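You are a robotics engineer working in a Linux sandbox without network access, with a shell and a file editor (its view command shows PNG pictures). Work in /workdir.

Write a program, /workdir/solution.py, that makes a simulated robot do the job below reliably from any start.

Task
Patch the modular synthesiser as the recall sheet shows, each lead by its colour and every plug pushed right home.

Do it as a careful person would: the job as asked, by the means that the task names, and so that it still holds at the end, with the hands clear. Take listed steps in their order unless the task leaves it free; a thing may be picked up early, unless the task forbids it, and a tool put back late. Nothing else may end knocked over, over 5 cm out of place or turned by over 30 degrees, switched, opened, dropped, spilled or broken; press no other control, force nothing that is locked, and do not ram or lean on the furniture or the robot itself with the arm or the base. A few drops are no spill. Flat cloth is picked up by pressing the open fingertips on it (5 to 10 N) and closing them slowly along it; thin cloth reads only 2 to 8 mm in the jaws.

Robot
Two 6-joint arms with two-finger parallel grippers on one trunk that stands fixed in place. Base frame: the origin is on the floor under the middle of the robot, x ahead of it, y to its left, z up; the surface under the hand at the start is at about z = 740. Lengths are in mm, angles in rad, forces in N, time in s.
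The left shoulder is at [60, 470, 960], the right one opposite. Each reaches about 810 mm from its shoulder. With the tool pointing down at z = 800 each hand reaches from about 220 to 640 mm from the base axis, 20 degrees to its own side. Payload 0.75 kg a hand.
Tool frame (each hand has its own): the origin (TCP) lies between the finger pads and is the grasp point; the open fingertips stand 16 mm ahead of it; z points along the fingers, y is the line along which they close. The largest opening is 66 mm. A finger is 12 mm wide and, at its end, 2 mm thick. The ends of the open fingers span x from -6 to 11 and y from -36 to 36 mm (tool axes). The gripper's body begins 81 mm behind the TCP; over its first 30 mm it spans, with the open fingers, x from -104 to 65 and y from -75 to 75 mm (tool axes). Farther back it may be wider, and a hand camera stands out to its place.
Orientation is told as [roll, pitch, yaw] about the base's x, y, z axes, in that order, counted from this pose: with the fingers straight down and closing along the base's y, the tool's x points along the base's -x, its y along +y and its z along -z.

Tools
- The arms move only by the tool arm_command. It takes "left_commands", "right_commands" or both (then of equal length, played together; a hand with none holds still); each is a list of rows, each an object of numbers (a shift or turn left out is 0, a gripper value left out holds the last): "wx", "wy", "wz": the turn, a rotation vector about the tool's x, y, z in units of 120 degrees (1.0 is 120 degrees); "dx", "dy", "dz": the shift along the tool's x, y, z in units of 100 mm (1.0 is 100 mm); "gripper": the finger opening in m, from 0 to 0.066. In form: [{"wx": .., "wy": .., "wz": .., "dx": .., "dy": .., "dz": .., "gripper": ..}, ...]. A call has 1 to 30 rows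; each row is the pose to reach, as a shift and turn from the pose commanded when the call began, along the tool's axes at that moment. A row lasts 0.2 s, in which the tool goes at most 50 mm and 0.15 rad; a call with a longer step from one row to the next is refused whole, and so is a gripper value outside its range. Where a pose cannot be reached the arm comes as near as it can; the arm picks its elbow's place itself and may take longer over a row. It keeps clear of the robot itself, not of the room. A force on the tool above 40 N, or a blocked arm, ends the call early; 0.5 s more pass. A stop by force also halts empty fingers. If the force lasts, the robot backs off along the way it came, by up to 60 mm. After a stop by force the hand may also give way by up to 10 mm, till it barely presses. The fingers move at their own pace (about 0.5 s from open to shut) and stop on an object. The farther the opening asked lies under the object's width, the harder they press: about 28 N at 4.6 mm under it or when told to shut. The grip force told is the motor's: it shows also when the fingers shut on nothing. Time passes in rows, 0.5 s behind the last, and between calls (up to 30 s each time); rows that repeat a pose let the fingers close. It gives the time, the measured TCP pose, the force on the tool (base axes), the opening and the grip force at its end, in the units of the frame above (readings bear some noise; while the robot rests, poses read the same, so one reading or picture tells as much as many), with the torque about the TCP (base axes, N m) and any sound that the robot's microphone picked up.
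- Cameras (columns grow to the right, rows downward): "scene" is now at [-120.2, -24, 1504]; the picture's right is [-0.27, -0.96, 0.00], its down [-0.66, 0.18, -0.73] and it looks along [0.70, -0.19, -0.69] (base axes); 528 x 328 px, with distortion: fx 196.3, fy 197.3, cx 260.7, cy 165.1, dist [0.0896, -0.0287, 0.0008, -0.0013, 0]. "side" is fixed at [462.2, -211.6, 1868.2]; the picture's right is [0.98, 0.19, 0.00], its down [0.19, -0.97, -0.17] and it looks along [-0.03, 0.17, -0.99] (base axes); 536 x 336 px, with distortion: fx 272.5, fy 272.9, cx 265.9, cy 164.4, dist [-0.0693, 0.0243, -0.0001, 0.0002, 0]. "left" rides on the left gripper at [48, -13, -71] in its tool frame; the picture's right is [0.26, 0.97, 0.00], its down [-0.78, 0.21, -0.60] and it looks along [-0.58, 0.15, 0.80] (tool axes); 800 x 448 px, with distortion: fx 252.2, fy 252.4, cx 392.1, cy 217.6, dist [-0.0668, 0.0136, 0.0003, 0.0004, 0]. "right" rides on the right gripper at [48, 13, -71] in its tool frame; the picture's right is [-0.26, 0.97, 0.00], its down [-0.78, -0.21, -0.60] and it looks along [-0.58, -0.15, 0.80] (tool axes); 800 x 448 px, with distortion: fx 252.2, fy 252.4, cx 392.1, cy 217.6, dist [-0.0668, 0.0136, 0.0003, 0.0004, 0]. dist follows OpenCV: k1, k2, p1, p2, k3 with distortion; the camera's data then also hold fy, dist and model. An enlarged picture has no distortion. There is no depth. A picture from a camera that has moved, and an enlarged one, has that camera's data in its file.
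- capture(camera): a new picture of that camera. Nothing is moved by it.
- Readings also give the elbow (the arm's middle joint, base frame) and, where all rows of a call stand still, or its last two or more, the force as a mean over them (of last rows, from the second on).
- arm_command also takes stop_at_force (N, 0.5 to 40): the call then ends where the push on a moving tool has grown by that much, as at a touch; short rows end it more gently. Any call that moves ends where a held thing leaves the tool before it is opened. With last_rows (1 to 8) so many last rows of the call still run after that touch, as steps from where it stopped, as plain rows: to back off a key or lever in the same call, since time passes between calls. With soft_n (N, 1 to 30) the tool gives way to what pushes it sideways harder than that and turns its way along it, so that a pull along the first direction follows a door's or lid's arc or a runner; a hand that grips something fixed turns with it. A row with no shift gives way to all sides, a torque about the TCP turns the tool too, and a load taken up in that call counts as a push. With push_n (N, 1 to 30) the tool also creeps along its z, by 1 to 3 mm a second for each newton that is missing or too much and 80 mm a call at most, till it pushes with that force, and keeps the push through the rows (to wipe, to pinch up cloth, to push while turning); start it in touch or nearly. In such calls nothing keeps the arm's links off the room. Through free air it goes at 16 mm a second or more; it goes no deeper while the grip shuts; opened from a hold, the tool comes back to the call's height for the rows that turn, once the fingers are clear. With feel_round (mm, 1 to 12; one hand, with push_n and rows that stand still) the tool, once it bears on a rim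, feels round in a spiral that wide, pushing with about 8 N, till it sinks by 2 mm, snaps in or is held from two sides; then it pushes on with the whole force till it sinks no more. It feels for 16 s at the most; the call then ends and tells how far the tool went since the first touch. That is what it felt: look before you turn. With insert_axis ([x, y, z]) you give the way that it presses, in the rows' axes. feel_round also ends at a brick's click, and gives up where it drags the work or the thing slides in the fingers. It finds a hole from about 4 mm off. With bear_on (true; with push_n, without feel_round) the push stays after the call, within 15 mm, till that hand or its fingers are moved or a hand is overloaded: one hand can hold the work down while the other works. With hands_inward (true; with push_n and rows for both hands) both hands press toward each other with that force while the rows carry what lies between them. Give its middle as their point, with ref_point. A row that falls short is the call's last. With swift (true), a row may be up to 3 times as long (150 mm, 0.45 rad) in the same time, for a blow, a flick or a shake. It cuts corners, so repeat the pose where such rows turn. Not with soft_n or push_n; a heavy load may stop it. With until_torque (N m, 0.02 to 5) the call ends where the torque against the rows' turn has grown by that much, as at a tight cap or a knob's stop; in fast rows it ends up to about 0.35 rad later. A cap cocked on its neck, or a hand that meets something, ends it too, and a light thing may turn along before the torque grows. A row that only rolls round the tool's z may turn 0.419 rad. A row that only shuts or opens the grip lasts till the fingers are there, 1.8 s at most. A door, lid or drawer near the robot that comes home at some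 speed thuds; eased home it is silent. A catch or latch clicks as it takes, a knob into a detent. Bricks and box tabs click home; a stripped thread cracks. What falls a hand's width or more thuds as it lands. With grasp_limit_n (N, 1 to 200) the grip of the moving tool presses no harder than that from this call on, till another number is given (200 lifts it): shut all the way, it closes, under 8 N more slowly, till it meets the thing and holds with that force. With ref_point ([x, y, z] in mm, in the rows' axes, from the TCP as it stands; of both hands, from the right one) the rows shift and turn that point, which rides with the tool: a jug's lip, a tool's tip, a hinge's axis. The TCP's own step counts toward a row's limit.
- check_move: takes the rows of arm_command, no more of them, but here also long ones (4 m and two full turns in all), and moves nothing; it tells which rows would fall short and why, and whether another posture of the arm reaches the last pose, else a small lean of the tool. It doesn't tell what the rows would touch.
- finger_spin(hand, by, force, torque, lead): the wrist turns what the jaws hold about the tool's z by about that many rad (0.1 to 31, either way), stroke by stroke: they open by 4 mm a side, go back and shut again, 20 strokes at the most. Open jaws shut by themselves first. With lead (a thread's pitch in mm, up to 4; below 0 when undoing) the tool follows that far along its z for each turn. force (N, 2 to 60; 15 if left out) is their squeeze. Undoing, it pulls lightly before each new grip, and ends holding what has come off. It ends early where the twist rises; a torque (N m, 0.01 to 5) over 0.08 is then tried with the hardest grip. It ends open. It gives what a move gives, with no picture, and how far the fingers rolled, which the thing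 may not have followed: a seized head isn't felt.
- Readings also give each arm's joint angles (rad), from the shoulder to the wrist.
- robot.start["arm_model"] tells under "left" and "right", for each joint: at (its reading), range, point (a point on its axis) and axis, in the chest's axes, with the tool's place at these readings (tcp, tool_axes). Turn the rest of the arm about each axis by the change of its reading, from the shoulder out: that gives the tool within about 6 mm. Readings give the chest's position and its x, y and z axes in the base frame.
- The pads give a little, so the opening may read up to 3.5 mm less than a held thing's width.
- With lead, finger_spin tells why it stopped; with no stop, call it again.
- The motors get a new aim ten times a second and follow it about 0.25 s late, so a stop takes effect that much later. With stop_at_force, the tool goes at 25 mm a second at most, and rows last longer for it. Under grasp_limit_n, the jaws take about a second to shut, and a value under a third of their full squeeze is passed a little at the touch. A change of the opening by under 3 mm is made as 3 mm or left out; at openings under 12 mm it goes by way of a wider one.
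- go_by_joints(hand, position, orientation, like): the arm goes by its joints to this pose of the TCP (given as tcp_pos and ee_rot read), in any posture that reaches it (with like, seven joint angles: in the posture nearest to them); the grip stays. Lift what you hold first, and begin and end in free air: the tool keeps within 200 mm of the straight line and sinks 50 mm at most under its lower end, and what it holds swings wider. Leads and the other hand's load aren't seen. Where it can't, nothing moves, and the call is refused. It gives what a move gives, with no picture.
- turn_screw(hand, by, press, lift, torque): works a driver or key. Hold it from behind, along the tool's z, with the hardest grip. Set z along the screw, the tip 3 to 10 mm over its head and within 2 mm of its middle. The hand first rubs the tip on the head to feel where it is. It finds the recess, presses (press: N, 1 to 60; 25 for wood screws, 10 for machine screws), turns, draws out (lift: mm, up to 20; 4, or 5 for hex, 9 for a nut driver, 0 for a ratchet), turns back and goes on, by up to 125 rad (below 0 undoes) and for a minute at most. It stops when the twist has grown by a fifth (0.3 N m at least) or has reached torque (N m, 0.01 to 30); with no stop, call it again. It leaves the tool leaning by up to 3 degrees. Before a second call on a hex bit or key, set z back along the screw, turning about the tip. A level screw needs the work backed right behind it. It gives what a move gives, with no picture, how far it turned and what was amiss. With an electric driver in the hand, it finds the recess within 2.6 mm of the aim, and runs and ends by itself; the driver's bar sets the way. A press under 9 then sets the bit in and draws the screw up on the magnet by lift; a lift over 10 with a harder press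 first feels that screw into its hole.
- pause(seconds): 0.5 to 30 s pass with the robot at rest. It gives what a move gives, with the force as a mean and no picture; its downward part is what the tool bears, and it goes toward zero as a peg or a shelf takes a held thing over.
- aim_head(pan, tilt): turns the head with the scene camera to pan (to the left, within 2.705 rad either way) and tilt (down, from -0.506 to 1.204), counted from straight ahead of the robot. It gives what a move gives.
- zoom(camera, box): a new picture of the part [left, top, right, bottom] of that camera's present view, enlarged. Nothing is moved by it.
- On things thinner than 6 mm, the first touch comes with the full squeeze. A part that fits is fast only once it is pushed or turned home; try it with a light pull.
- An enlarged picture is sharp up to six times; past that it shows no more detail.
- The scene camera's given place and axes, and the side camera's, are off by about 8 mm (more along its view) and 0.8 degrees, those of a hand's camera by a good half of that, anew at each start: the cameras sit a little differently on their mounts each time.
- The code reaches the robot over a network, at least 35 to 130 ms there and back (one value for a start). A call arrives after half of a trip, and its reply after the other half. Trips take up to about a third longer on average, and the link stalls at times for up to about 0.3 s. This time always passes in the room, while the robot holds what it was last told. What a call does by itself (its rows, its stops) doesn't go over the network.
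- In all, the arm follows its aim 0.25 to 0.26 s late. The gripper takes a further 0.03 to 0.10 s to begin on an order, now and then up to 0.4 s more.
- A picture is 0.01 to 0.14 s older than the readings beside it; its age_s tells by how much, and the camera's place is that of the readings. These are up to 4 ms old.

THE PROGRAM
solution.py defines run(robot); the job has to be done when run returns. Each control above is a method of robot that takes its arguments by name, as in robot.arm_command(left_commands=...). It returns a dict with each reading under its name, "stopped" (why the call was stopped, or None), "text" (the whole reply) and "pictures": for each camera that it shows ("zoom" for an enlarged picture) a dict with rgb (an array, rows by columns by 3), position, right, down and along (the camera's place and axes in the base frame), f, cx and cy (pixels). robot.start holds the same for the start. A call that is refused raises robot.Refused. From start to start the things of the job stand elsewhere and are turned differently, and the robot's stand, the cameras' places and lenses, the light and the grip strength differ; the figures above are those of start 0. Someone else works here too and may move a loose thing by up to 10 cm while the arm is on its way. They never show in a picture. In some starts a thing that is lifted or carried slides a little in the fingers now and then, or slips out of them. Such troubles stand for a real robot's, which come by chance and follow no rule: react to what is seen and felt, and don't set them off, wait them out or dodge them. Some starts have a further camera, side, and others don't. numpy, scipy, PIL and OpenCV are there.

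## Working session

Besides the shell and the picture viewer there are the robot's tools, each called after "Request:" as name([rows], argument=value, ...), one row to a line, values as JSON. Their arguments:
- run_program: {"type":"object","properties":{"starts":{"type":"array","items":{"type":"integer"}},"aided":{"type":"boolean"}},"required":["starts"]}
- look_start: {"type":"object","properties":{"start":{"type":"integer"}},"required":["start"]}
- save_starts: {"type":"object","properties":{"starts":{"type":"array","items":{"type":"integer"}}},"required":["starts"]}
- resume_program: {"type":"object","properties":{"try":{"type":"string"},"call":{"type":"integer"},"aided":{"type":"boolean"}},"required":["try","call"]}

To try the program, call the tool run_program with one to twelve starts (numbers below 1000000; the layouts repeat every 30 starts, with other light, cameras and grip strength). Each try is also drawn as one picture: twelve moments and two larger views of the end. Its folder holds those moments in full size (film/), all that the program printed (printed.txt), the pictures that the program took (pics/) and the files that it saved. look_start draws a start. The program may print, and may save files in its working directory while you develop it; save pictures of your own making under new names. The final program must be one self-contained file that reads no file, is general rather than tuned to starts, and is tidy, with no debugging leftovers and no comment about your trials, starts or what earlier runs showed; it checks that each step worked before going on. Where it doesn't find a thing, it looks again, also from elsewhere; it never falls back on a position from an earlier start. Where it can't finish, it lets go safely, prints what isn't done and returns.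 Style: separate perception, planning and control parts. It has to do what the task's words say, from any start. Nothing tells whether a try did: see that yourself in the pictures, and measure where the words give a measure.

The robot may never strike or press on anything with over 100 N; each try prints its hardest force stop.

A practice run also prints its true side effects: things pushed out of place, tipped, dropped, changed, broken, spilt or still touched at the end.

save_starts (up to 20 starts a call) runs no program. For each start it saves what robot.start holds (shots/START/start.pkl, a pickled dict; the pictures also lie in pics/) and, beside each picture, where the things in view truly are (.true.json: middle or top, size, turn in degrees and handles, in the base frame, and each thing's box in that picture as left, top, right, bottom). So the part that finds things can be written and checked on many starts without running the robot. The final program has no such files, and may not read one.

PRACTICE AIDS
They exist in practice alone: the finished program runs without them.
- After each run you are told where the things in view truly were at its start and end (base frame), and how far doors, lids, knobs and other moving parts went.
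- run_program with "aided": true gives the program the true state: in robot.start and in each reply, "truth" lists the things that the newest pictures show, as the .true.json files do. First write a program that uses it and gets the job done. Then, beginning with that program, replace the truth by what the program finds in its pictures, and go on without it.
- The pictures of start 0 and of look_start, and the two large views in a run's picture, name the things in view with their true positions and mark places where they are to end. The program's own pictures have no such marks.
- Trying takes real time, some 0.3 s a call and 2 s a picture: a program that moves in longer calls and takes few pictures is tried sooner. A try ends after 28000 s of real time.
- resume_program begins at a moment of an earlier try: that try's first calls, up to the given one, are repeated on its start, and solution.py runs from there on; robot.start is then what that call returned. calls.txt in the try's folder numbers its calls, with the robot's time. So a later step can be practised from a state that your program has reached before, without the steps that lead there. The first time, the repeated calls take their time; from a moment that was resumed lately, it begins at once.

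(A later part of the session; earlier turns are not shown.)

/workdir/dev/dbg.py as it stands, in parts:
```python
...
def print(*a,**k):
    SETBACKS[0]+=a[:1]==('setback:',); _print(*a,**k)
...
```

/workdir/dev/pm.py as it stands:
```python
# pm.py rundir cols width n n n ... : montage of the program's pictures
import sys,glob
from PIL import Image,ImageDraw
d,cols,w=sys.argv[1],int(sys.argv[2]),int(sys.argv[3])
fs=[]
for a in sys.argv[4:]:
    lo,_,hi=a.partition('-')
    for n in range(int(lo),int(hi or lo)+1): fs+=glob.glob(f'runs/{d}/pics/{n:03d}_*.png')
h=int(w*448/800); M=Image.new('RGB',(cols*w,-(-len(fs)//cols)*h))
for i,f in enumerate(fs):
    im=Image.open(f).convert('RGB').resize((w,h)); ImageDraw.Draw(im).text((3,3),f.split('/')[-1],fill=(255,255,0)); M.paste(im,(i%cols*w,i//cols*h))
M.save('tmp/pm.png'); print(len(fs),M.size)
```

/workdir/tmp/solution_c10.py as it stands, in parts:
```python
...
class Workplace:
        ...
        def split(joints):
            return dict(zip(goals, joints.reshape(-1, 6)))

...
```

View /workdir/tmp/pm.png

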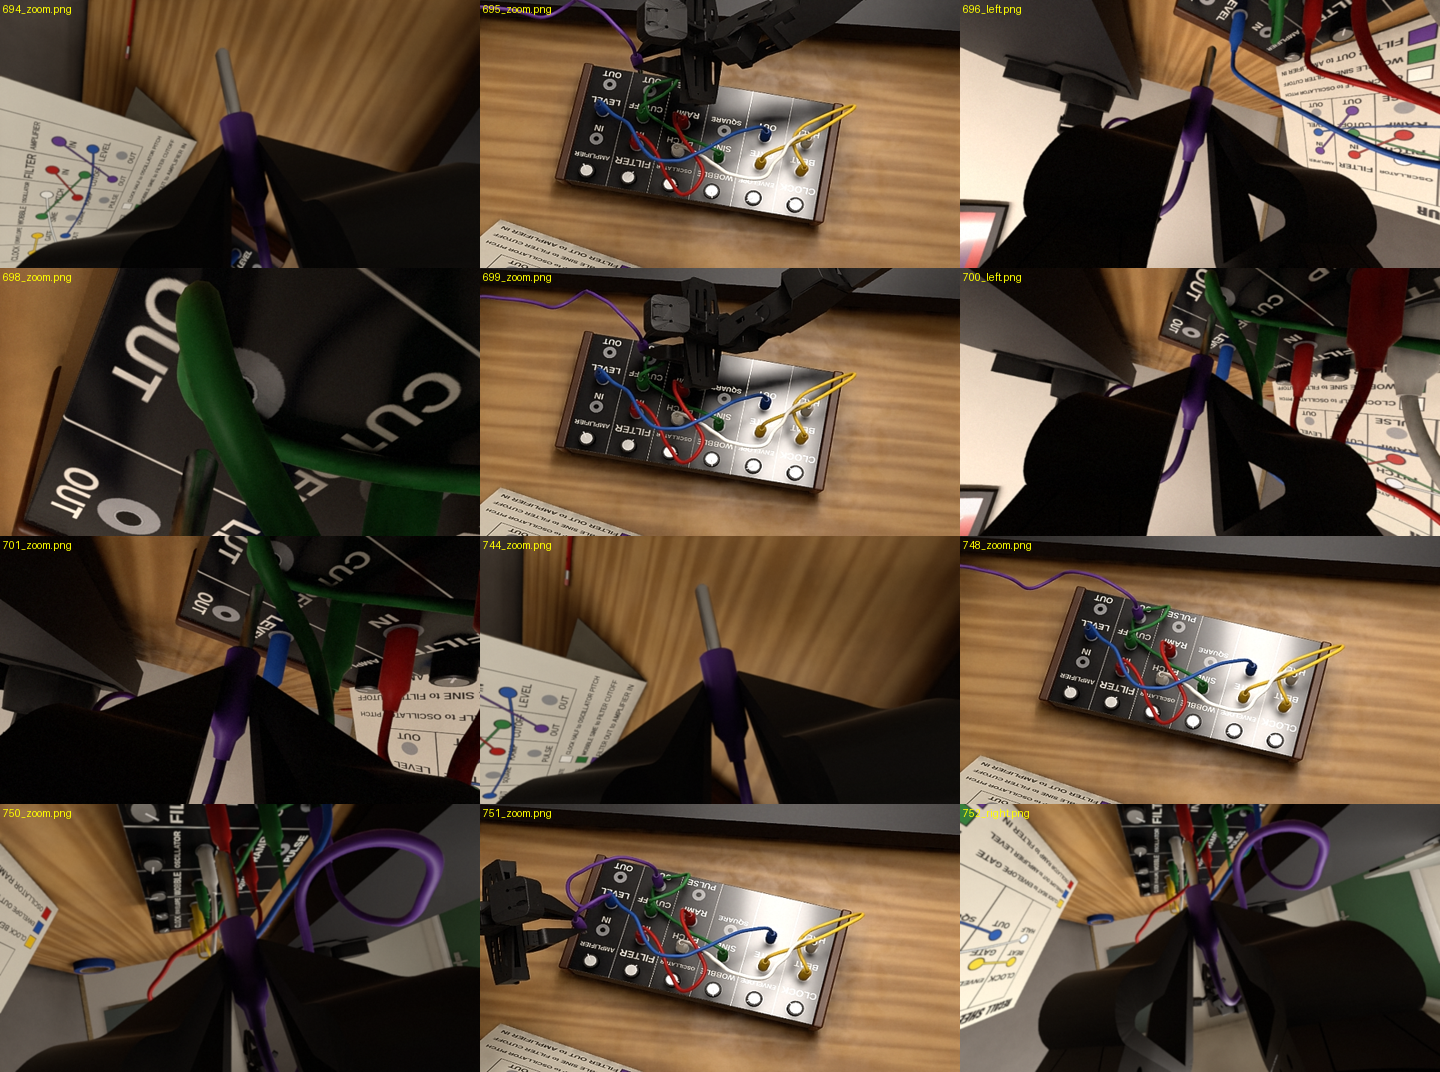

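```bash
cd /workdir && python3 - <<'E'
import json,glob,numpy as np
# list zooms whose centre ray passes near FILTER OUT, late in the run
fs=sorted(glob.glob('runs/067_start227/pics/*_zoom.json'),key=lambda f:int(f.split('/')[-1].split('_')[0]))
for f in fs:
    n=int(f.split('/')[-1].split('_')[0])
    if n<752: continue
    j=json.load(open(f)); p=np.array(j['position'])
    if p[2]<960 and j['f']>500 and p[0]<420 and abs(p[1]+60)<200: print(n,p.round(),round(j['f']),end=' | ')
E
sed -n 1,60p src/d_panel.py; grep -n "^[A-Z_, ]* = " src/e_plug.py src/k_room.py src/l_plan.py
```

```text
760 [ 357. -214.  877.] 1201 | 779 [206.  36. 863.] 572 | 793 [230.  10. 884.] 1127 | 817 [230.  12. 878.] 921 | 841 [233.  11. 878.] 935 | 953 [234.  12. 886.] 1173 | 977 [237.  15. 875.] 952 | 1001 [233.  15. 877.] 930 | 1027 [228.  11. 878.] 921 | 1204 [259.  64. 862.] 585 | # --------------------------------------------------------------------------------------------------
# Perception: the synthesiser's panel
# --------------------------------------------------------------------------------------------------
# The panel frame lies on the panel between the middle jacks: x to the back, y to the left, z up.

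TABLE_Z, PANEL_Z = 740.0, 800.0
COLUMN_PITCH, ROW_PITCH = 56.0, 43.0
RING_INNER, RING_OUTER = 3.68, 9.04
MODULES = {"CLOCK": ("BEAT", "HALF"), "ENVELOPE": ("GATE", "OUT"), "WOBBLE": ("SINE", "SQUARE"),
           "OSCILLATOR": ("PITCH", "RAMP", "PULSE"), "FILTER": ("IN", "CUTOFF", "OUT"),
           "AMPLIFIER": ("IN", "LEVEL", "OUT")}
JACK_NAMES = [f"{module} {jack}" for module, jacks in MODULES.items() for jack in jacks]
JACK_CELLS = np.array([(row, column) for column, jacks in enumerate(MODULES.values()) for row in range(len(jacks))])
JACKS = np.c_[(1 - JACK_CELLS[:, 0]) * ROW_PITCH, (2.5 - JACK_CELLS[:, 1]) * COLUMN_PITCH, np.zeros(len(JACK_CELLS))]

# The end of an open finger as its hand's camera sees it, in the tool frame.
FINGER_TIP = np.array([0.0, 33.0, 16.0])
FINGER_OUTLINE = np.array([(10.4, 58.0, -14.0), (8.4, 33.2, 16.0), (-1.3, 32.8, 15.0), (-5.4, 32.8, -14.0)])


def find_rings(view, frame, half_x, half_y, step, least):
    """Jack rings on the x-y plane of a frame, as rows of x, y and likeness."""
    xs, ys = np.arange(-half_x, half_x, step), np.arange(-half_y, half_y, step)
    flat = view.flatten(view.rgb.mean(axis=2), frame, xs, ys)
    half = int(12.0 / step)
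    radius = np.hypot(*np.mgrid[-half:half + 1, -half:half + 1]) * step
    ring = np.clip((radius - RING_INNER) / step + 0.5, 0, 1) * np.clip((RING_OUTER - radius) / step + 0.5, 0, 1)
    match = cv2.matchTemplate(flat, ring.astype(np.float32), cv2.TM_CCOEFF_NORMED)
    variance = cv2.blur(flat * flat, ring.shape) - cv2.blur(flat, ring.shape) ** 2
    hole, rim, ground = (cv2.filter2D(flat, -1, (part / part.sum()).astype(np.float32))
                         for part in (radius < 2.3, np.abs(radius - 6.3) < 1.5, np.abs(radius - 11.5) < 1.0))
    match[((variance < 16.0) | (rim - hole < 0.3 * (rim - ground)))[half:-half, half:-half]] = 0.0
    peaks = (match == ndimage.maximum_filter(match, 2 * half)) & (match > least)
    i, j = np.nonzero(peaks[1:-1, 1:-1])
    i, j = i + 1, j + 1
    x = xs[i + half] + step * peak_offset(match[i - 1, j], match[i, j], match[i + 1, j])
    y = ys[j + half] + step * peak_offset(match[i, j - 1], match[i, j], match[i, j + 1])
    return np.c_[x, y, match[i, j]]


def grow_lattice(points, first, second):
    """Row and column numbers of the points that lie on the lattice through two neighbours in a row."""
    across = points[second] - points[first]
    down = np.array([across[1], -across[0]]) * ROW_PITCH / COLUMN_PITCH
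    cells = (points - points[first]) @ np.linalg.inv(np.array([down, across]))
    members = np.zeros(len(points), bool)
    for span in (1, 2, 3, 5, 5):
        whole = np.round(cells)
        members = (distance(cells, whole) < 0.22) & (np.abs(whole) <= [2, span]).all(axis=1)
        if members.sum() >= 6 and (np.unique(whole[members, 0], return_counts=True)[1] >= 2).sum() >= 2:
            mapping = cv2.findHomography(points[members], whole[members])[0]
            if mapping is not None:
                cells = cv2.perspectiveTransform(points[None], mapping)[0]
    members &= distance(cells, np.round(cells)) < 0.1
    return np.flatnonzero(members), np.round(cells[members]).astype(int)


def name_rings(points):
    """Pairs of ring and jack numbers, if the rings fit the panel's layout in one way only."""
    best = (0, 0, [])
src/e_plug.py:6:HUES = {"red": (-3.0, 12.0, 0.7), "yellow": (-56.0, 9.0, 0.95), "green": (-127.0, 25.0, 0.35),
src/e_plug.py:8:COLOURS = (*HUES, "white")
src/e_plug.py:11:PIN_LENGTH, PIN_RADIUS, BARREL_END, BARREL_RADIUS, PLUG_LENGTH = 29.4, 3.0, 61.8, 7.0, 74.0
src/e_plug.py:12:CABLE_LENGTH, CABLE_BEND = 345.0, 34.0
src/e_plug.py:13:GOOD_FIT = 0.55  # the least share of a plug's outline that has to lie on edges in the picture
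src/e_plug.py:14:PROFILE = np.array([(0.0, 1.8), (1.5, PIN_RADIUS), (PIN_LENGTH, PIN_RADIUS), (PIN_LENGTH, 6.05), (30.9, BARREL_RADIUS),
src/e_plug.py:55:SIDE_SPOTS = np.r_[np.arange(4.0, 25.0, 3.0), np.arange(32.0, 61.0, 2.4), 62.7, 63.7, 64.7, 68.0, 70.5, 73.0]
src/e_plug.py:56:RIMS = ((*PROFILE[0], -1, deg([-50, -20, 20, 50])), (*PROFILE[3], -1, deg([-65, -55, -45, -35, 35, 45, 55, 65])),
src/e_plug.py:58:OUTLINE_SPOTS = np.concatenate([SIDE_SPOTS, SIDE_SPOTS] + [np.full(len(rim[3]), rim[0]) for rim in RIMS])
src/e_plug.py:59:ON_PIN = OUTLINE_SPOTS < PIN_LENGTH
src/k_room.py:5:FINGER_BALLS = np.array([(3.0, 1.0, 12.5, 3.0), (4.5, 2.5, 3.0, 4.0), (7.0, 5.0, -9.0, 6.0), (11.0, 8.0, -24.0, 9.0),
src/k_room.py:7:BODY_BALLS = np.array([(x, y, -96.0, 16.0) for x in (-12.0, 12.0) for y in (-60.0, -30.0, 0.0, 30.0, 60.0)]
src/k_room.py:10:FINGER_END, FINGERS = 8, 24  # so many of a hand's first balls make up the ends of its fingers, and the whole fingers
src/k_room.py:11:NO_BALLS = np.zeros((0, 4))
src/k_room.py:12:FAR = 5000.0
src/k_room.py:13:CASE_LOW, CASE_HIGH = np.array([-70.0, -181.0, -FAR]), np.array([108.0, 181.0, 0.0])  # in the panel frame
src/k_room.py:14:CABLE_GIVE = 10.0  # a cable may be brushed so far aside
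src/l_plan.py:5:SIGHT = unit([-0.17, 0.0, 1.0])  # the middle of what the fingers leave free of a hand camera's view, in tool axes
src/l_plan.py:56:PIN_SPOT, BARREL_SPOT = 14.0, 51.0
src/l_plan.py:57:PUSH_GRIP = gripped(BARREL_SPOT, 51.0)  # slanted, so that the hand stays above the panel while the plug is upright
src/l_plan.py:58:OVER_JACK, NEAR_JACK = 95.0, 16.0  # heights of the pin's tip on its way down
src/l_plan.py:59:BEHIND_MOTOR = np.array([-85.0, 0.0, -150.0])  # in the tool frame; the motor stands out of the gripper like a hook
src/l_plan.py:231:    PASSING = (0.0, 0.25, 0.6)  # by the number of plugs seated by the arm that picks the lead up
```

View /workdir/runs/067_start262/film.png

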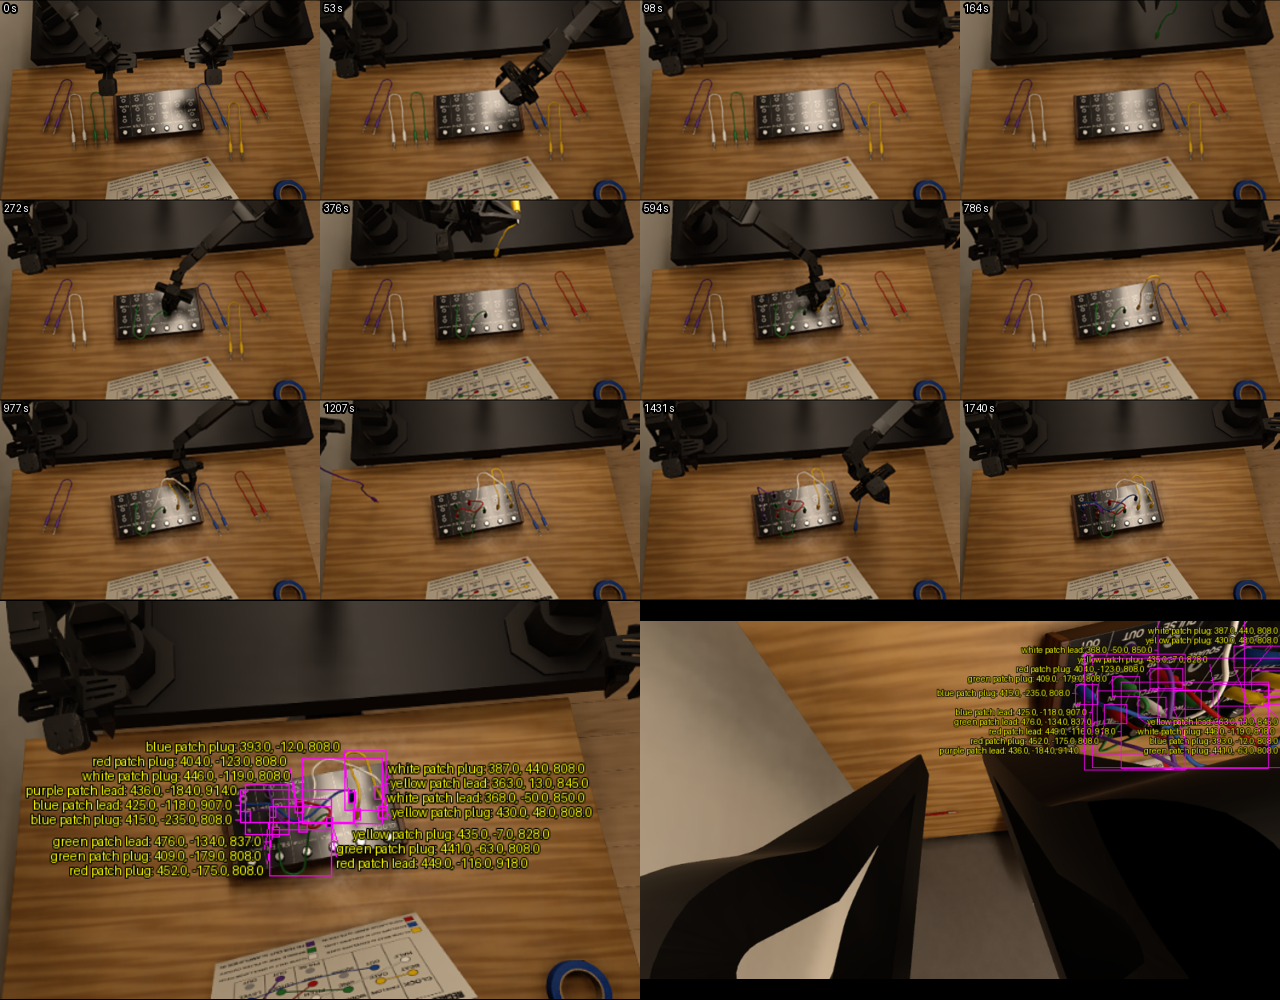

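```bash
cd /workdir && awk '{printf "%s:%s:%s ", $1,int($2),substr($4,1,1)}' runs/067_start262/calls.txt | tr ' ' '\n' | awk -F: '($2>=430 && $2<=800)||$2>1600' | tr '\n' ' ' | fold -w 4000; echo; ls runs/067_start262/pics | grep png | sort -n | tail -42 | tr '\n' ' '; ls runs/067_start262/film
```

```text
252:431:a 253:434:a 254:436:a 255:439:a 256:442:a 257:443:a 258:446:a 259:451:a 260:456:a 261:460:a 262:469:a 263:469:z 264:469:z 265:470:c 266:473:a 267:473:z 268:473:z 269:474:a 270:475:a 271:476:a 272:478:a 273:479:a 274:480:a 275:482:a 276:483:a 277:484:a 278:486:a 279:487:a 280:489:a 281:492:a 282:494:a 283:497:a 284:498:z 285:498:z 286:505:a 287:506:a 288:507:a 289:509:a 290:509:z 291:509:z 292:516:a 293:517:a 294:519:a 295:519:z 296:519:z 297:526:a 298:528:a 299:529:a 300:531:a 301:531:z 302:531:z 303:536:a 304:537:a 305:539:a 306:539:z 307:539:z 308:546:a 309:548:a 310:549:a 311:549:z 312:550:z 313:557:a 314:558:a 315:560:a 316:561:a 317:561:z 318:562:z 319:569:a 320:570:a 321:571:a 322:573:a 323:573:z 324:574:z 325:581:a 326:582:a 327:583:a 328:585:a 329:585:z 330:586:z 331:594:a 332:595:a 333:596:a 334:598:a 335:598:z 336:599:z 337:606:a 338:607:a 339:608:a 340:610:a 341:610:z 342:610:z 343:618:a 344:619:a 345:620:a 346:620:z 347:621:z 348:628:a 349:629:a 350:631:a 351:631:z 352:631:z 353:638:a 354:639:a 355:641:a 356:642:a 357:642:z 358:643:z 359:649:a 360:650:a 361:652:a 362:652:z 363:652:z 364:659:a 365:661:a 366:663:a 367:664:a 368:664:z 369:664:z 370:670:a 371:671:a 372:673:a 373:673:z 374:673:z 375:680:a 376:682:a 377:683:a 378:685:a 379:685:z 380:685:z 381:695:a 382:696:a 383:697:a 384:697:z 385:698:z 386:707:a 387:708:a 388:710:a 389:710:z 390:710:z 391:719:a 392:720:a 393:722:a 394:722:z 395:722:z 396:730:a 397:731:a 398:732:a 399:735:a 400:735:z 401:735:z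 402:739:a 403:740:a 404:742:a 405:742:z 406:742:z 407:746:a 408:747:a 409:749:a 410:749:z 411:749:z 412:753:a 413:754:a 414:755:a 415:757:a 416:757:z 417:758:z 418:760:a 419:763:a 420:785:a 421:787:a 422:787:z 423:790:a 424:790:z 425:793:a 426:796:a 427:796:z 428:797:a 429:797:z 430:799:a 431:799:z 855:1601:a 856:1602:a 857:1605:a 858:1608:a 859:1610:a 860:1613:a 861:1614:a 862:1617:a 863:1622:a 864:1626:a 865:1629:a 866:1633:a 867:1633:z 868:1633:c 869:1634:z 870:1634:z 871:1634:z 872:1634:z 873:1634:z 874:1635:z 875:1635:z 876:1635:z 877:1635:z 878:1636:z 879:1636:z 880:1636:z 881:1636:z 882:1640:a 883:1643:a 884:1643:z 885:1644:c 886:1644:z 887:1645:z 888:1648:a 889:1652:a 890:1652:z 891:1652:c 892:1653:z 893:1653:z 894:1653:z 895:1653:z 896:1654:z 897:1654:z 898:1654:z 899:1654:z 900:1655:z 901:1655:z 902:1655:z 903:1659:a 904:1662:a 905:1662:z 906:1663:c 907:1663:z 908:1667:a 909:1670:a 910:1670:z 911:1670:c 912:1671:z 913:1674:a 914:1677:a 915:1677:z 916:1678:c 917:1679:z 918:1679:z 919:1679:z 920:1679:z 921:1680:z 922:1680:z 923:1680:z 924:1680:z 925:1681:z 926:1681:z 927:1681:z 928:1681:z 929:1685:a 930:1687:a 931:1687:z 932:1688:c 933:1688:z 934:1688:z 935:1690:a 936:1694:a 937:1694:z 938:1695:c 939:1696:z 940:1707:a 941:1710:a 942:1713:a 943:1713:z 944:1714:c 945:1715:z 946:1715:z 947:1715:z 948:1715:z 949:1716:z 950:1716:z 951:1716:z 952:1716:z 953:1717:z 954:1717:z 955:1717:z 956:1721:a 957:1725:a 958:1725:z 959:1725:c 960:1726:z 961:1726:z 962:1726:z 963:1726:z 964:1727:z 965:1727:z 966:1727:z 967:1727:z 968:1728:z 969:1728:z 970:1728:z 971:1728:z 972:1732:a 973:1735:a 974:1735:z 975:1736:c 976:1736:z 977:1740:a 
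987_zoom.png 988_zoom.png 989_zoom.png 990_zoom.png 991_zoom.png 994_zoom.png 995_right.png 996_zoom.png 997_zoom.png 1000_zoom.png 1001_left.png 1002_zoom.png 1006_zoom.png 1007_left.png 1008_zoom.png 1009_zoom.png 1010_zoom.png 1011_zoom.png 1012_zoom.png 1013_zoom.png 1014_zoom.png 1015_zoom.png 1016_zoom.png 1017_zoom.png 1018_zoom.png 1021_zoom.png 1022_left.png 1023_zoom.png 1024_zoom.png 1025_zoom.png 1026_zoom.png 1027_zoom.png 1028_zoom.png 1029_zoom.png 1030_zoom.png 1031_zoom.png 1032_zoom.png 1033_zoom.png 1034_zoom.png 1037_zoom.png 1038_right.png 1039_zoom.png 00_0s.png
01_53s.png
02_98s.png
03_164s.png
04_272s.png
05_376s.png
06_594s.png
07_786s.png
08_977s.png
09_1207s.png
10_1431s.png
11_1740s.png
```

```bash
cd /workdir && cat > dev/pc.py <<'E'
# pc.py rundir call call ... : picture numbers of zoom/capture calls
import sys,glob
d=sys.argv[1]
calls=[l.split() for l in open(f'runs/{d}/calls.txt') if l.split()[-1] in('zoom','capture')]
pics=sorted(int(f.split('/')[-1].split('_')[0]) for f in glob.glob(f'runs/{d}/pics/*.png'))[4:]
m={int(c[0]):p for c,p in zip(calls,pics)}
lo,hi=int(sys.argv[2]),int(sys.argv[3])
print(*[m[c] for c in m if lo<=c<=hi])
E
python3 dev/pm.py 067_start262 3 480 $(python3 dev/pc.py 067_start262 263 296) $(python3 dev/pc.py 067_start262 416 416); cat runs/067_start262/printed.txt | head -3; cat src/n_job.py
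```

```text
12 (1440, 1072)
setback: the right hand was stopped (stopped in row 13 (right hand): the arm was blocked; the commanded pose is now the measured one)
setback: something holds the right hand back
setback: something holds the right hand back
# --------------------------------------------------------------------------------------------------
# The job: moving about and taking stock
# --------------------------------------------------------------------------------------------------

@dataclass
class Stock:
    """The leads on one side of the desk: their plugs, their outlines in each picture, and how they cover each other."""
    plugs: dict = field(default_factory=dict)
    marks: list = field(default_factory=list)
    covers: collections.Counter = field(default_factory=collections.Counter)

    def add(self, colour, plug):
        if all(distance(plug.at(45.0), other.at(45.0)) > 12.0 for other in self.plugs.get(colour, ())):
            self.plugs.setdefault(colour, []).append(plug)

    def clutter(self, colour, plug, spot):
        return max(clutter(marks, colour, plug, spot) for marks in self.marks)

    def hindrance(self, colour):
        """The cost of taking a lead now: for others that lie across it, or where it would be gripped."""
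        return (sum(3.0 * ramp(self.covers[colour, other] - self.covers[other, colour], 3.0, 10.0) for other in self.plugs)
                + 1.5 * min(self.clutter(colour, plug, PIN_SPOT) for plug in self.plugs[colour]))


class Workplace:
    """The rig in its room: free moves that keep clear of everything, and the first look round."""

    def __init__(self, robot):
        self.rig, self.room, self.rng = Rig(robot), Room(), np.random.default_rng(1)
        self.hands = list(self.rig.hands.values())
        self.face, self.head_error, self.patch = None, None, {}
        self.lead = None  # the colour of the lead that is being worked on

    def other(self, hand):
        return self.hands[1 - self.hands.index(hand)]

    def holders(self):
        return [hand for hand in self.hands if hand.held is not None]

    def seated_end(self):
        return next(map(self.room.plug_in, self.room.jacks_of(self.lead)), None)

    def cable_gaps(self, postures, lenience=0.0):
        """How far the cable in hand stays from the arms, from looping round them and from being taut, in these postures."""
        holders, joints = self.holders(), {hand: postures.get(hand, hand.joints) for hand in self.hands}
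        if not holders:
            return []
        first, second, *_ = [hand.plug(joints[hand]) for hand in holders] + [self.seated_end()]
        cable = cable_balls(first, second) if second else dangling_balls(first)
        gaps = [max(apart(cable, arm_balls(hand.model, joints[hand], hand.gap)[FINGERS * (hand in holders):]), -5.0) + CABLE_GIVE
                for hand in self.hands]
        ends = [(hand.model.true_pose(joints[hand]), hand.held, other) for hand, other in zip(holders, (second, first))]
        gaps += [0.5 * leeway(*end) - 5.0 for end in ends]
        if len(holders) == 2:
            gaps += [30.0 - 0.3 * looseness(first, second), 30.0 - 0.4 * max(overreach(*end) for end in ends)]
        return [gap + lenience for gap in gaps] + ([slack(first, second)] if second else [])

    def clearance(self, postures):
        """The least gap with some hands in these postures, and the rest where they are."""
        bodies = {hand: hand.balls(postures.get(hand)) for hand in self.hands}
        return min(apart(*bodies.values()), *(self.room.clearance(bodies[hand]) for hand in postures))

    def among_cables(self, hand, joints):
        """Whether a cable could be caught on the hand in this posture."""
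        def stretch(span):
            return sum(distance(balls[:, :3], plug.at(PLUG_LENGTH)) - balls[:, 3] for plug in (span[0], span[-1])).min()

        balls = hand.balls(joints)
        spans = [[self.room.plug_in(jack) for jack in self.room.jacks_of(colour)] for colour in self.patch]
        spans += [[self.seated_end(), holder.plug()] for holder in self.holders() if holder is not hand and self.seated_end()]
        return hand.caught or any(stretch(span) < CABLE_LENGTH + 50.0 for span in spans if span)

    def move(self, paths, speed=120.0, gap=None, easing=3):
        """Follows paths, feeling the way as long as a hand is among the cables; tells whether they got to the end."""
        wary = max(len(list(itertools.takewhile(functools.partial(self.among_cables, hand), path))) for hand, path in paths.items())
        near, far = ({hand: path[part] for hand, path in paths.items() if len(path[part])} for part in (slice(wary), slice(wary, None)))
        return (not near or self.rig.feel_along(near, gap)) and (not far or self.rig.follow(far, speed, gap, easing))

    def travel(self, goals, speed=220.0, gap=None, easing=3):
        """Takes the hands through free air to these postures."""
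        def split(joints):
            return dict(zip(goals, joints.reshape(-1, 6)))

        for lenience in (0.0, 4.0, 12.0):
            path = find_route(np.concatenate([hand.joints for hand in goals]), np.concatenate(list(goals.values())),
                              lambda joints: [self.clearance(split(joints)), *self.cable_gaps(split(joints), lenience)],
                              lambda joints: all(hand.model.margin(part) > 0.08 for hand, part in split(joints).items()),
                              self.rng)
            if path is not None:
                if self.move(dict(zip(goals, np.split(path, len(goals), axis=1))), speed, gap, easing):
                    return
                if self.rig.reply["stopped"]:
                    raise Stopped(f"a free move was cut short ({self.rig.reply['stopped']})")
        raise Setback("no clear way was found")

    def rest_posture(self, hand):
        place = np.array([330.0, -hand.model.sign * 430.0, 1060.0])
        return hand.model.posture(pose(tool_axes(bearing(hand.model, place), 0.2, 0.0), place))

    def rest(self, *hands):
        goals = {hand: self.rest_posture(hand) for hand in hands}
        if any(np.abs(joints - hand.joints).max() > 0.05 for hand, joints in goals.items()):
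            self.travel(goals)
        for hand in hands:
            hand.caught = False

    def go_look(self, hand, points, azimuths=range(-90, 91, 30), tilts=(0, 15), rolls=range(-90, 91, 15),
                reaches=(330, 380)):
        """Goes where the hand's camera shows most of the points."""
        def merit(joints):
            shown = in_sight(hand.model, hand.model.true_pose(joints), points).mean()
            return 10 * shown + min(self.clearance({hand: joints}), 50.0) / 10 - 0.3 * distance(joints, hand.joints)

        postures = [joints for joints in outlooks(hand.model, points.mean(axis=0), azimuths, tilts, rolls, reaches)
                    if self.clearance({hand: joints}) > 20.0]
        if not postures:
            raise Setback(f"the {hand.side} hand can't look at {points.mean(axis=0).round()}")
        self.travel({hand: max(postures, key=merit)})

    def find_panel(self):
        """The panel's rough frame, from the first picture that shows enough of its jacks."""
        for x, y in ((400, -20), (330, -120), (470, 80), (470, -120), (330, 80), (560, -20), (400, 220), (400, -260)):
            hand = self.rig.hands["left" if y > 0 else "right"]
            with attempt():
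                self.rest(self.other(hand))
                self.go_look(hand, JACKS + [x, y, PANEL_Z])
                view = self.rig.look(hand)
                if (sighting := sight_panel(view)) and len(sighting.jacks) >= 11:
                    frame = view.camera @ inverse(sighting.camera_on_panel)
                    return pose(turn_z(math.atan2(frame[1, 0], frame[0, 0])), [*frame[:2, 3], PANEL_Z])
        raise Setback("the synthesiser was not found")

    def calibrate_arms(self):
        """Looks at the panel from differing postures, to learn how both arms truly stand and where the panel is."""
        self.room.set_panel(self.find_panel())
        jacks, sightings = apply(self.room.panel, JACKS), {side: [] for side in SIDES}
        for hand in self.hands[::-1]:
            self.rest(self.other(hand))
            azimuths = hand.model.sign * np.arange(5, 96, 15)
            postures = [joints for joints in outlooks(hand.model, jacks.mean(axis=0), azimuths, (0, 15, 30, 45),
                                                      range(-135, 136, 15), (200, 250, 310))
                        if in_sight(hand.model, hand.model.true_pose(joints), jacks).sum() >= 14
                        and self.clearance({hand: joints}) > 50.0]
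            for joints in diverse(postures, 6, hand.joints) + postures[::len(postures) // 6 + 1]:
                with attempt():
                    self.travel({hand: joints}, gap=66.0)
                    self.rig.pause(0.5)
                    sightings[hand.side] += filter(None, [sight_panel(self.rig.look(hand))])
                if len(sightings[hand.side]) == 6:
                    break
        arms = {hand.side: hand.model for hand in self.hands}
        for _ in range(2):
            if min(map(len, sightings.values())) < 4:
                raise Setback("the panel was seen too seldom to calibrate the arms")
            for side, arm in arms.items():
                arm.told_mount = mean_pose([sighting.view.told_mount for sighting in sightings[side]])
            panel, misfits = calibrate(arms, sightings)
            fitting = iter(misfits < 3.0)
            sightings = {side: [sighting for sighting in sightings[side] if next(fitting)] for side in arms}
        note("panel", panel[:3, 3], np.degrees(np.arctan2(panel[1, 0], panel[0, 0])), misfits.max())
        self.room.set_panel(panel)
        self.face = PanelFace(sum(sightings.values(), []))
        for hand in self.hands:
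            hand.tint = grey_tint(sightings[hand.side])

    def read_patch(self):
        """Each lead's two jacks, from the recall sheet."""
        corners = np.array([(x, y, 0.0) for x in (-70.0, 70.0) for y in (-230.0, 230.0)])
        for hand, across in itertools.product(self.hands, (0.0, 110.0, -110.0)):
            with attempt():
                self.rest(self.other(hand))
                self.go_look(hand, apply(expected_sheet(self.room.panel), corners + [0.0, across, 0.0]),
                             hand.model.sign * np.array([0, 10, 20]), (45, 55, 65), range(-30, 31, 15), (380, 440))
                for points in (apply(expected_sheet(self.room.panel), corners * 1.25 + [0.0, across, 0.0]), None):
                    if reading := read_sheet(self.rig.look(hand, points), self.room.panel):
                        self.room.set_sheet(reading[0])
                        return reading[1]
        raise Setback("the recall sheet could not be read")

    def survey(self, side, colours, thorough):
        """What lies on one side of the desk, of the leads of these colours; if thorough, on and round the synthesiser too."""
        hand, stock = self.rig.hands[side], Stock()
        middle, half = np.array([480.0, -hand.model.sign * 300.0]), (290.0, 380.0)
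        patches = [(x, middle[1] * 1.1, 250.0) for x in (400.0, 590.0)]
        if thorough:
            x, y = self.room.panel[:2, 3]
            patches += [(x + dx, y - hand.model.sign * dy, 130.0) for dx, dy in ((110, 100), (-90, 100), (-90, 260), (0, 0))]
        for x, y, width in patches:
            points = np.array([(x + dx, y + dy, TABLE_Z) for dx in (-110, 0, 110) for dy in (-width, 0, width)])
            with attempt():
                self.go_look(hand, points, reaches=(380, 430))
                view = self.rig.look(hand, points)
                view.blank(self.room.sheet, *SHEET_HALF_SIZE)
                levels = [([*middle, TABLE_Z], half)] + thorough * [(self.room.panel[:3, 3], (130.0, 200.0))]
                for colour, level in itertools.product(colours, levels):
                    for plug in lying_plugs(view, colour, *level):
                        if -8.0 < self.room.clearance(plug_balls(plug), ("stand", "plugs")) < 4.0:
                            stock.add(colour, plug)
                view.blank(self.room.panel, 110.0, 180.0)
                marks, covers = lead_marks(view, stock.plugs, middle, half)
                stock.marks.append(marks)
                stock.covers |= covers
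        return stock

    def panel_from_head(self):
        view = self.rig.look_from_head(apply(self.room.panel, JACKS), 140.0)
        view.camera = self.head_error @ view.told
        return self.face.find(view, self.room.panel)

    def calibrate_head(self):
        """Learns how far off the scene camera sees the panel, so that it can keep watch on it."""
        self.rest(*self.hands)
        self.head_error = np.eye(4)
        seen = self.panel_from_head()
        self.head_error = None if seen is None else self.room.panel @ inverse(seen)

    def check_panel(self, hand=None, within=9.0):
        """The panel as a hand's camera shows it, or else the scene camera; a shifted one is noted and breaks off the step."""
        def check(panel, within):
            if panel is not None and distance(apply(panel, JACKS), apply(self.room.panel, JACKS)).mean() > within:
                self.room.set_panel(panel)
                raise Setback("the synthesiser has been shifted")
            return panel

        from_head = None if self.head_error is None else check(self.panel_from_head(), 9.0)
        from_hand = None if hand is None else check(self.face.find(self.rig.look(hand), self.room.panel), within)
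        return from_head if from_hand is None else from_hand
```

View /workdir/tmp/pm.png

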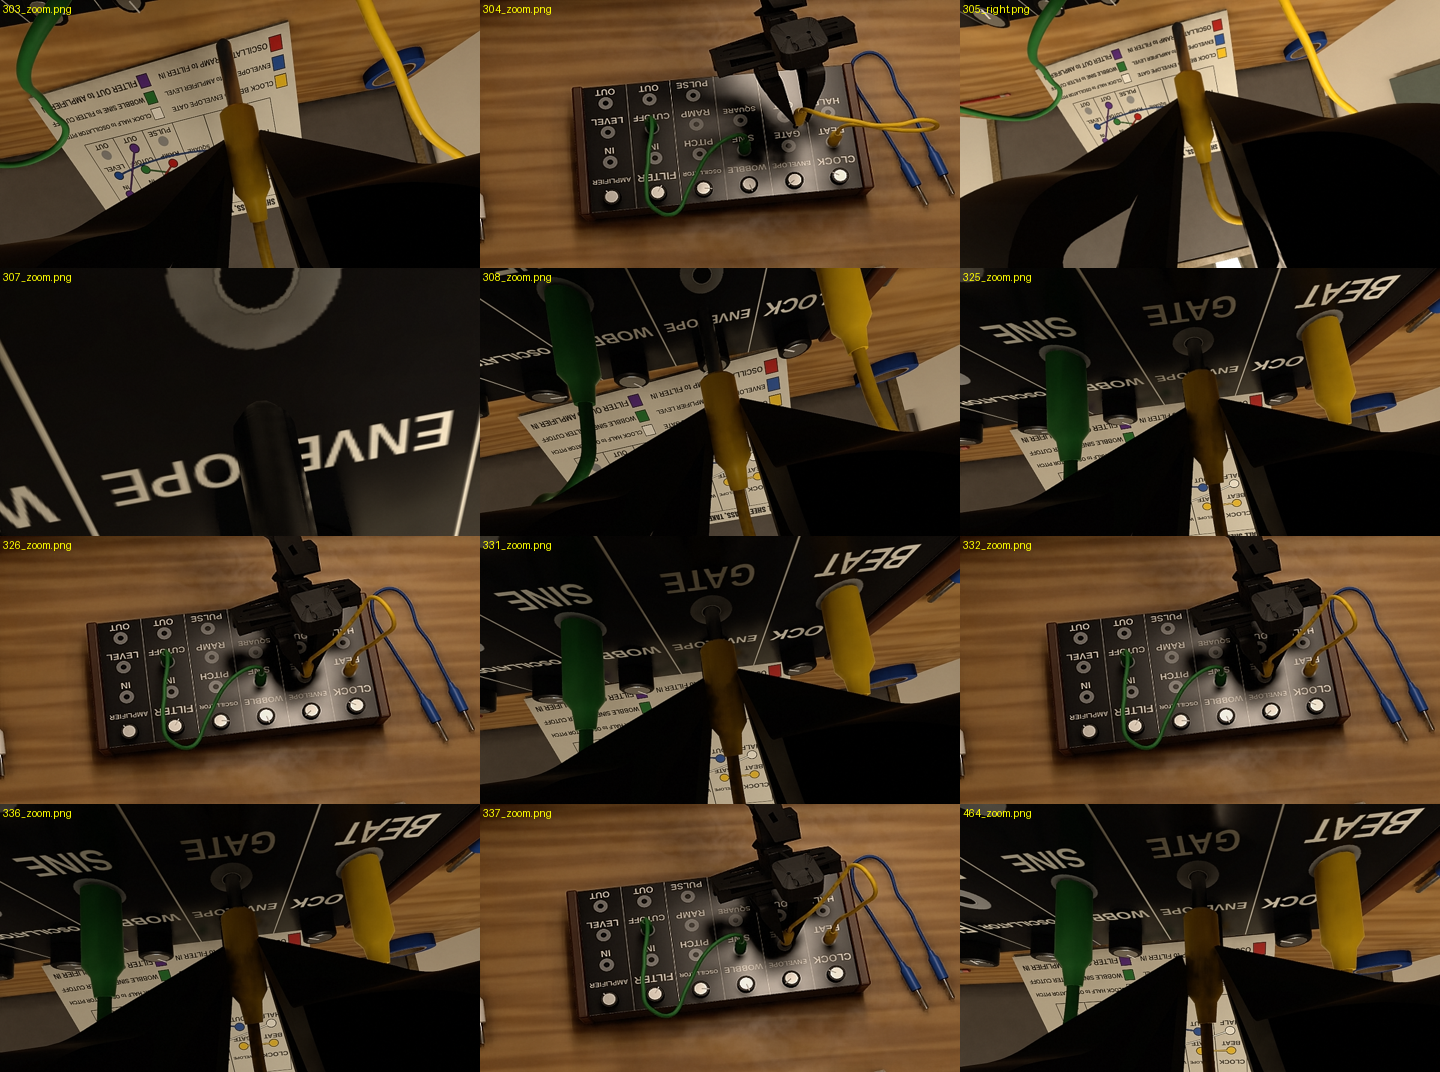

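```bash
cd /workdir && python3 dev/pm.py 067_start227 4 400 779 793-796 817-820 841-844 953-956 977-980 1001-1004 1027-1030 1204; cat dev/presses.py
```

```text
16 (1600, 896)
import pickle,re,sys,glob,numpy as np
for d in sorted(sum([glob.glob(f'runs/{a}*') for a in sys.argv[1:]],[])):
    try: C=pickle.load(open(d+'/calls.pkl','rb'))
    except Exception: continue
    seq=[]
    for n,name,k,text,b in C:
        if name=='arm_command' and 'push_n' in k and k['insert_axis'][0]>0:
            side='left' if 'left_commands' in k else 'right'
            a=np.array(k['insert_axis']); pos=eval(re.search(side+r'_tcp_pos: (.*)',text).group(1))
            seq.append((k['push_n'],np.degrees(np.arctan2(a[0],a[2])),np.degrees(np.arcsin(a[1])),pos,'snap' in text,side,n))
        elif seq:
            if len(seq)>1:
                s=seq[0]; print(d[5:],s[6],s[5][0],np.round(s[3][:2]).astype(int),' '.join(f"{q[0]}:{q[1]-s[1]:.1f},{q[2]-s[2]:.1f},z{q[3][2]-seq[-1][3][2]:.0f}{'*' if q[4] else ''}" for q in seq))
            seq=[]
```

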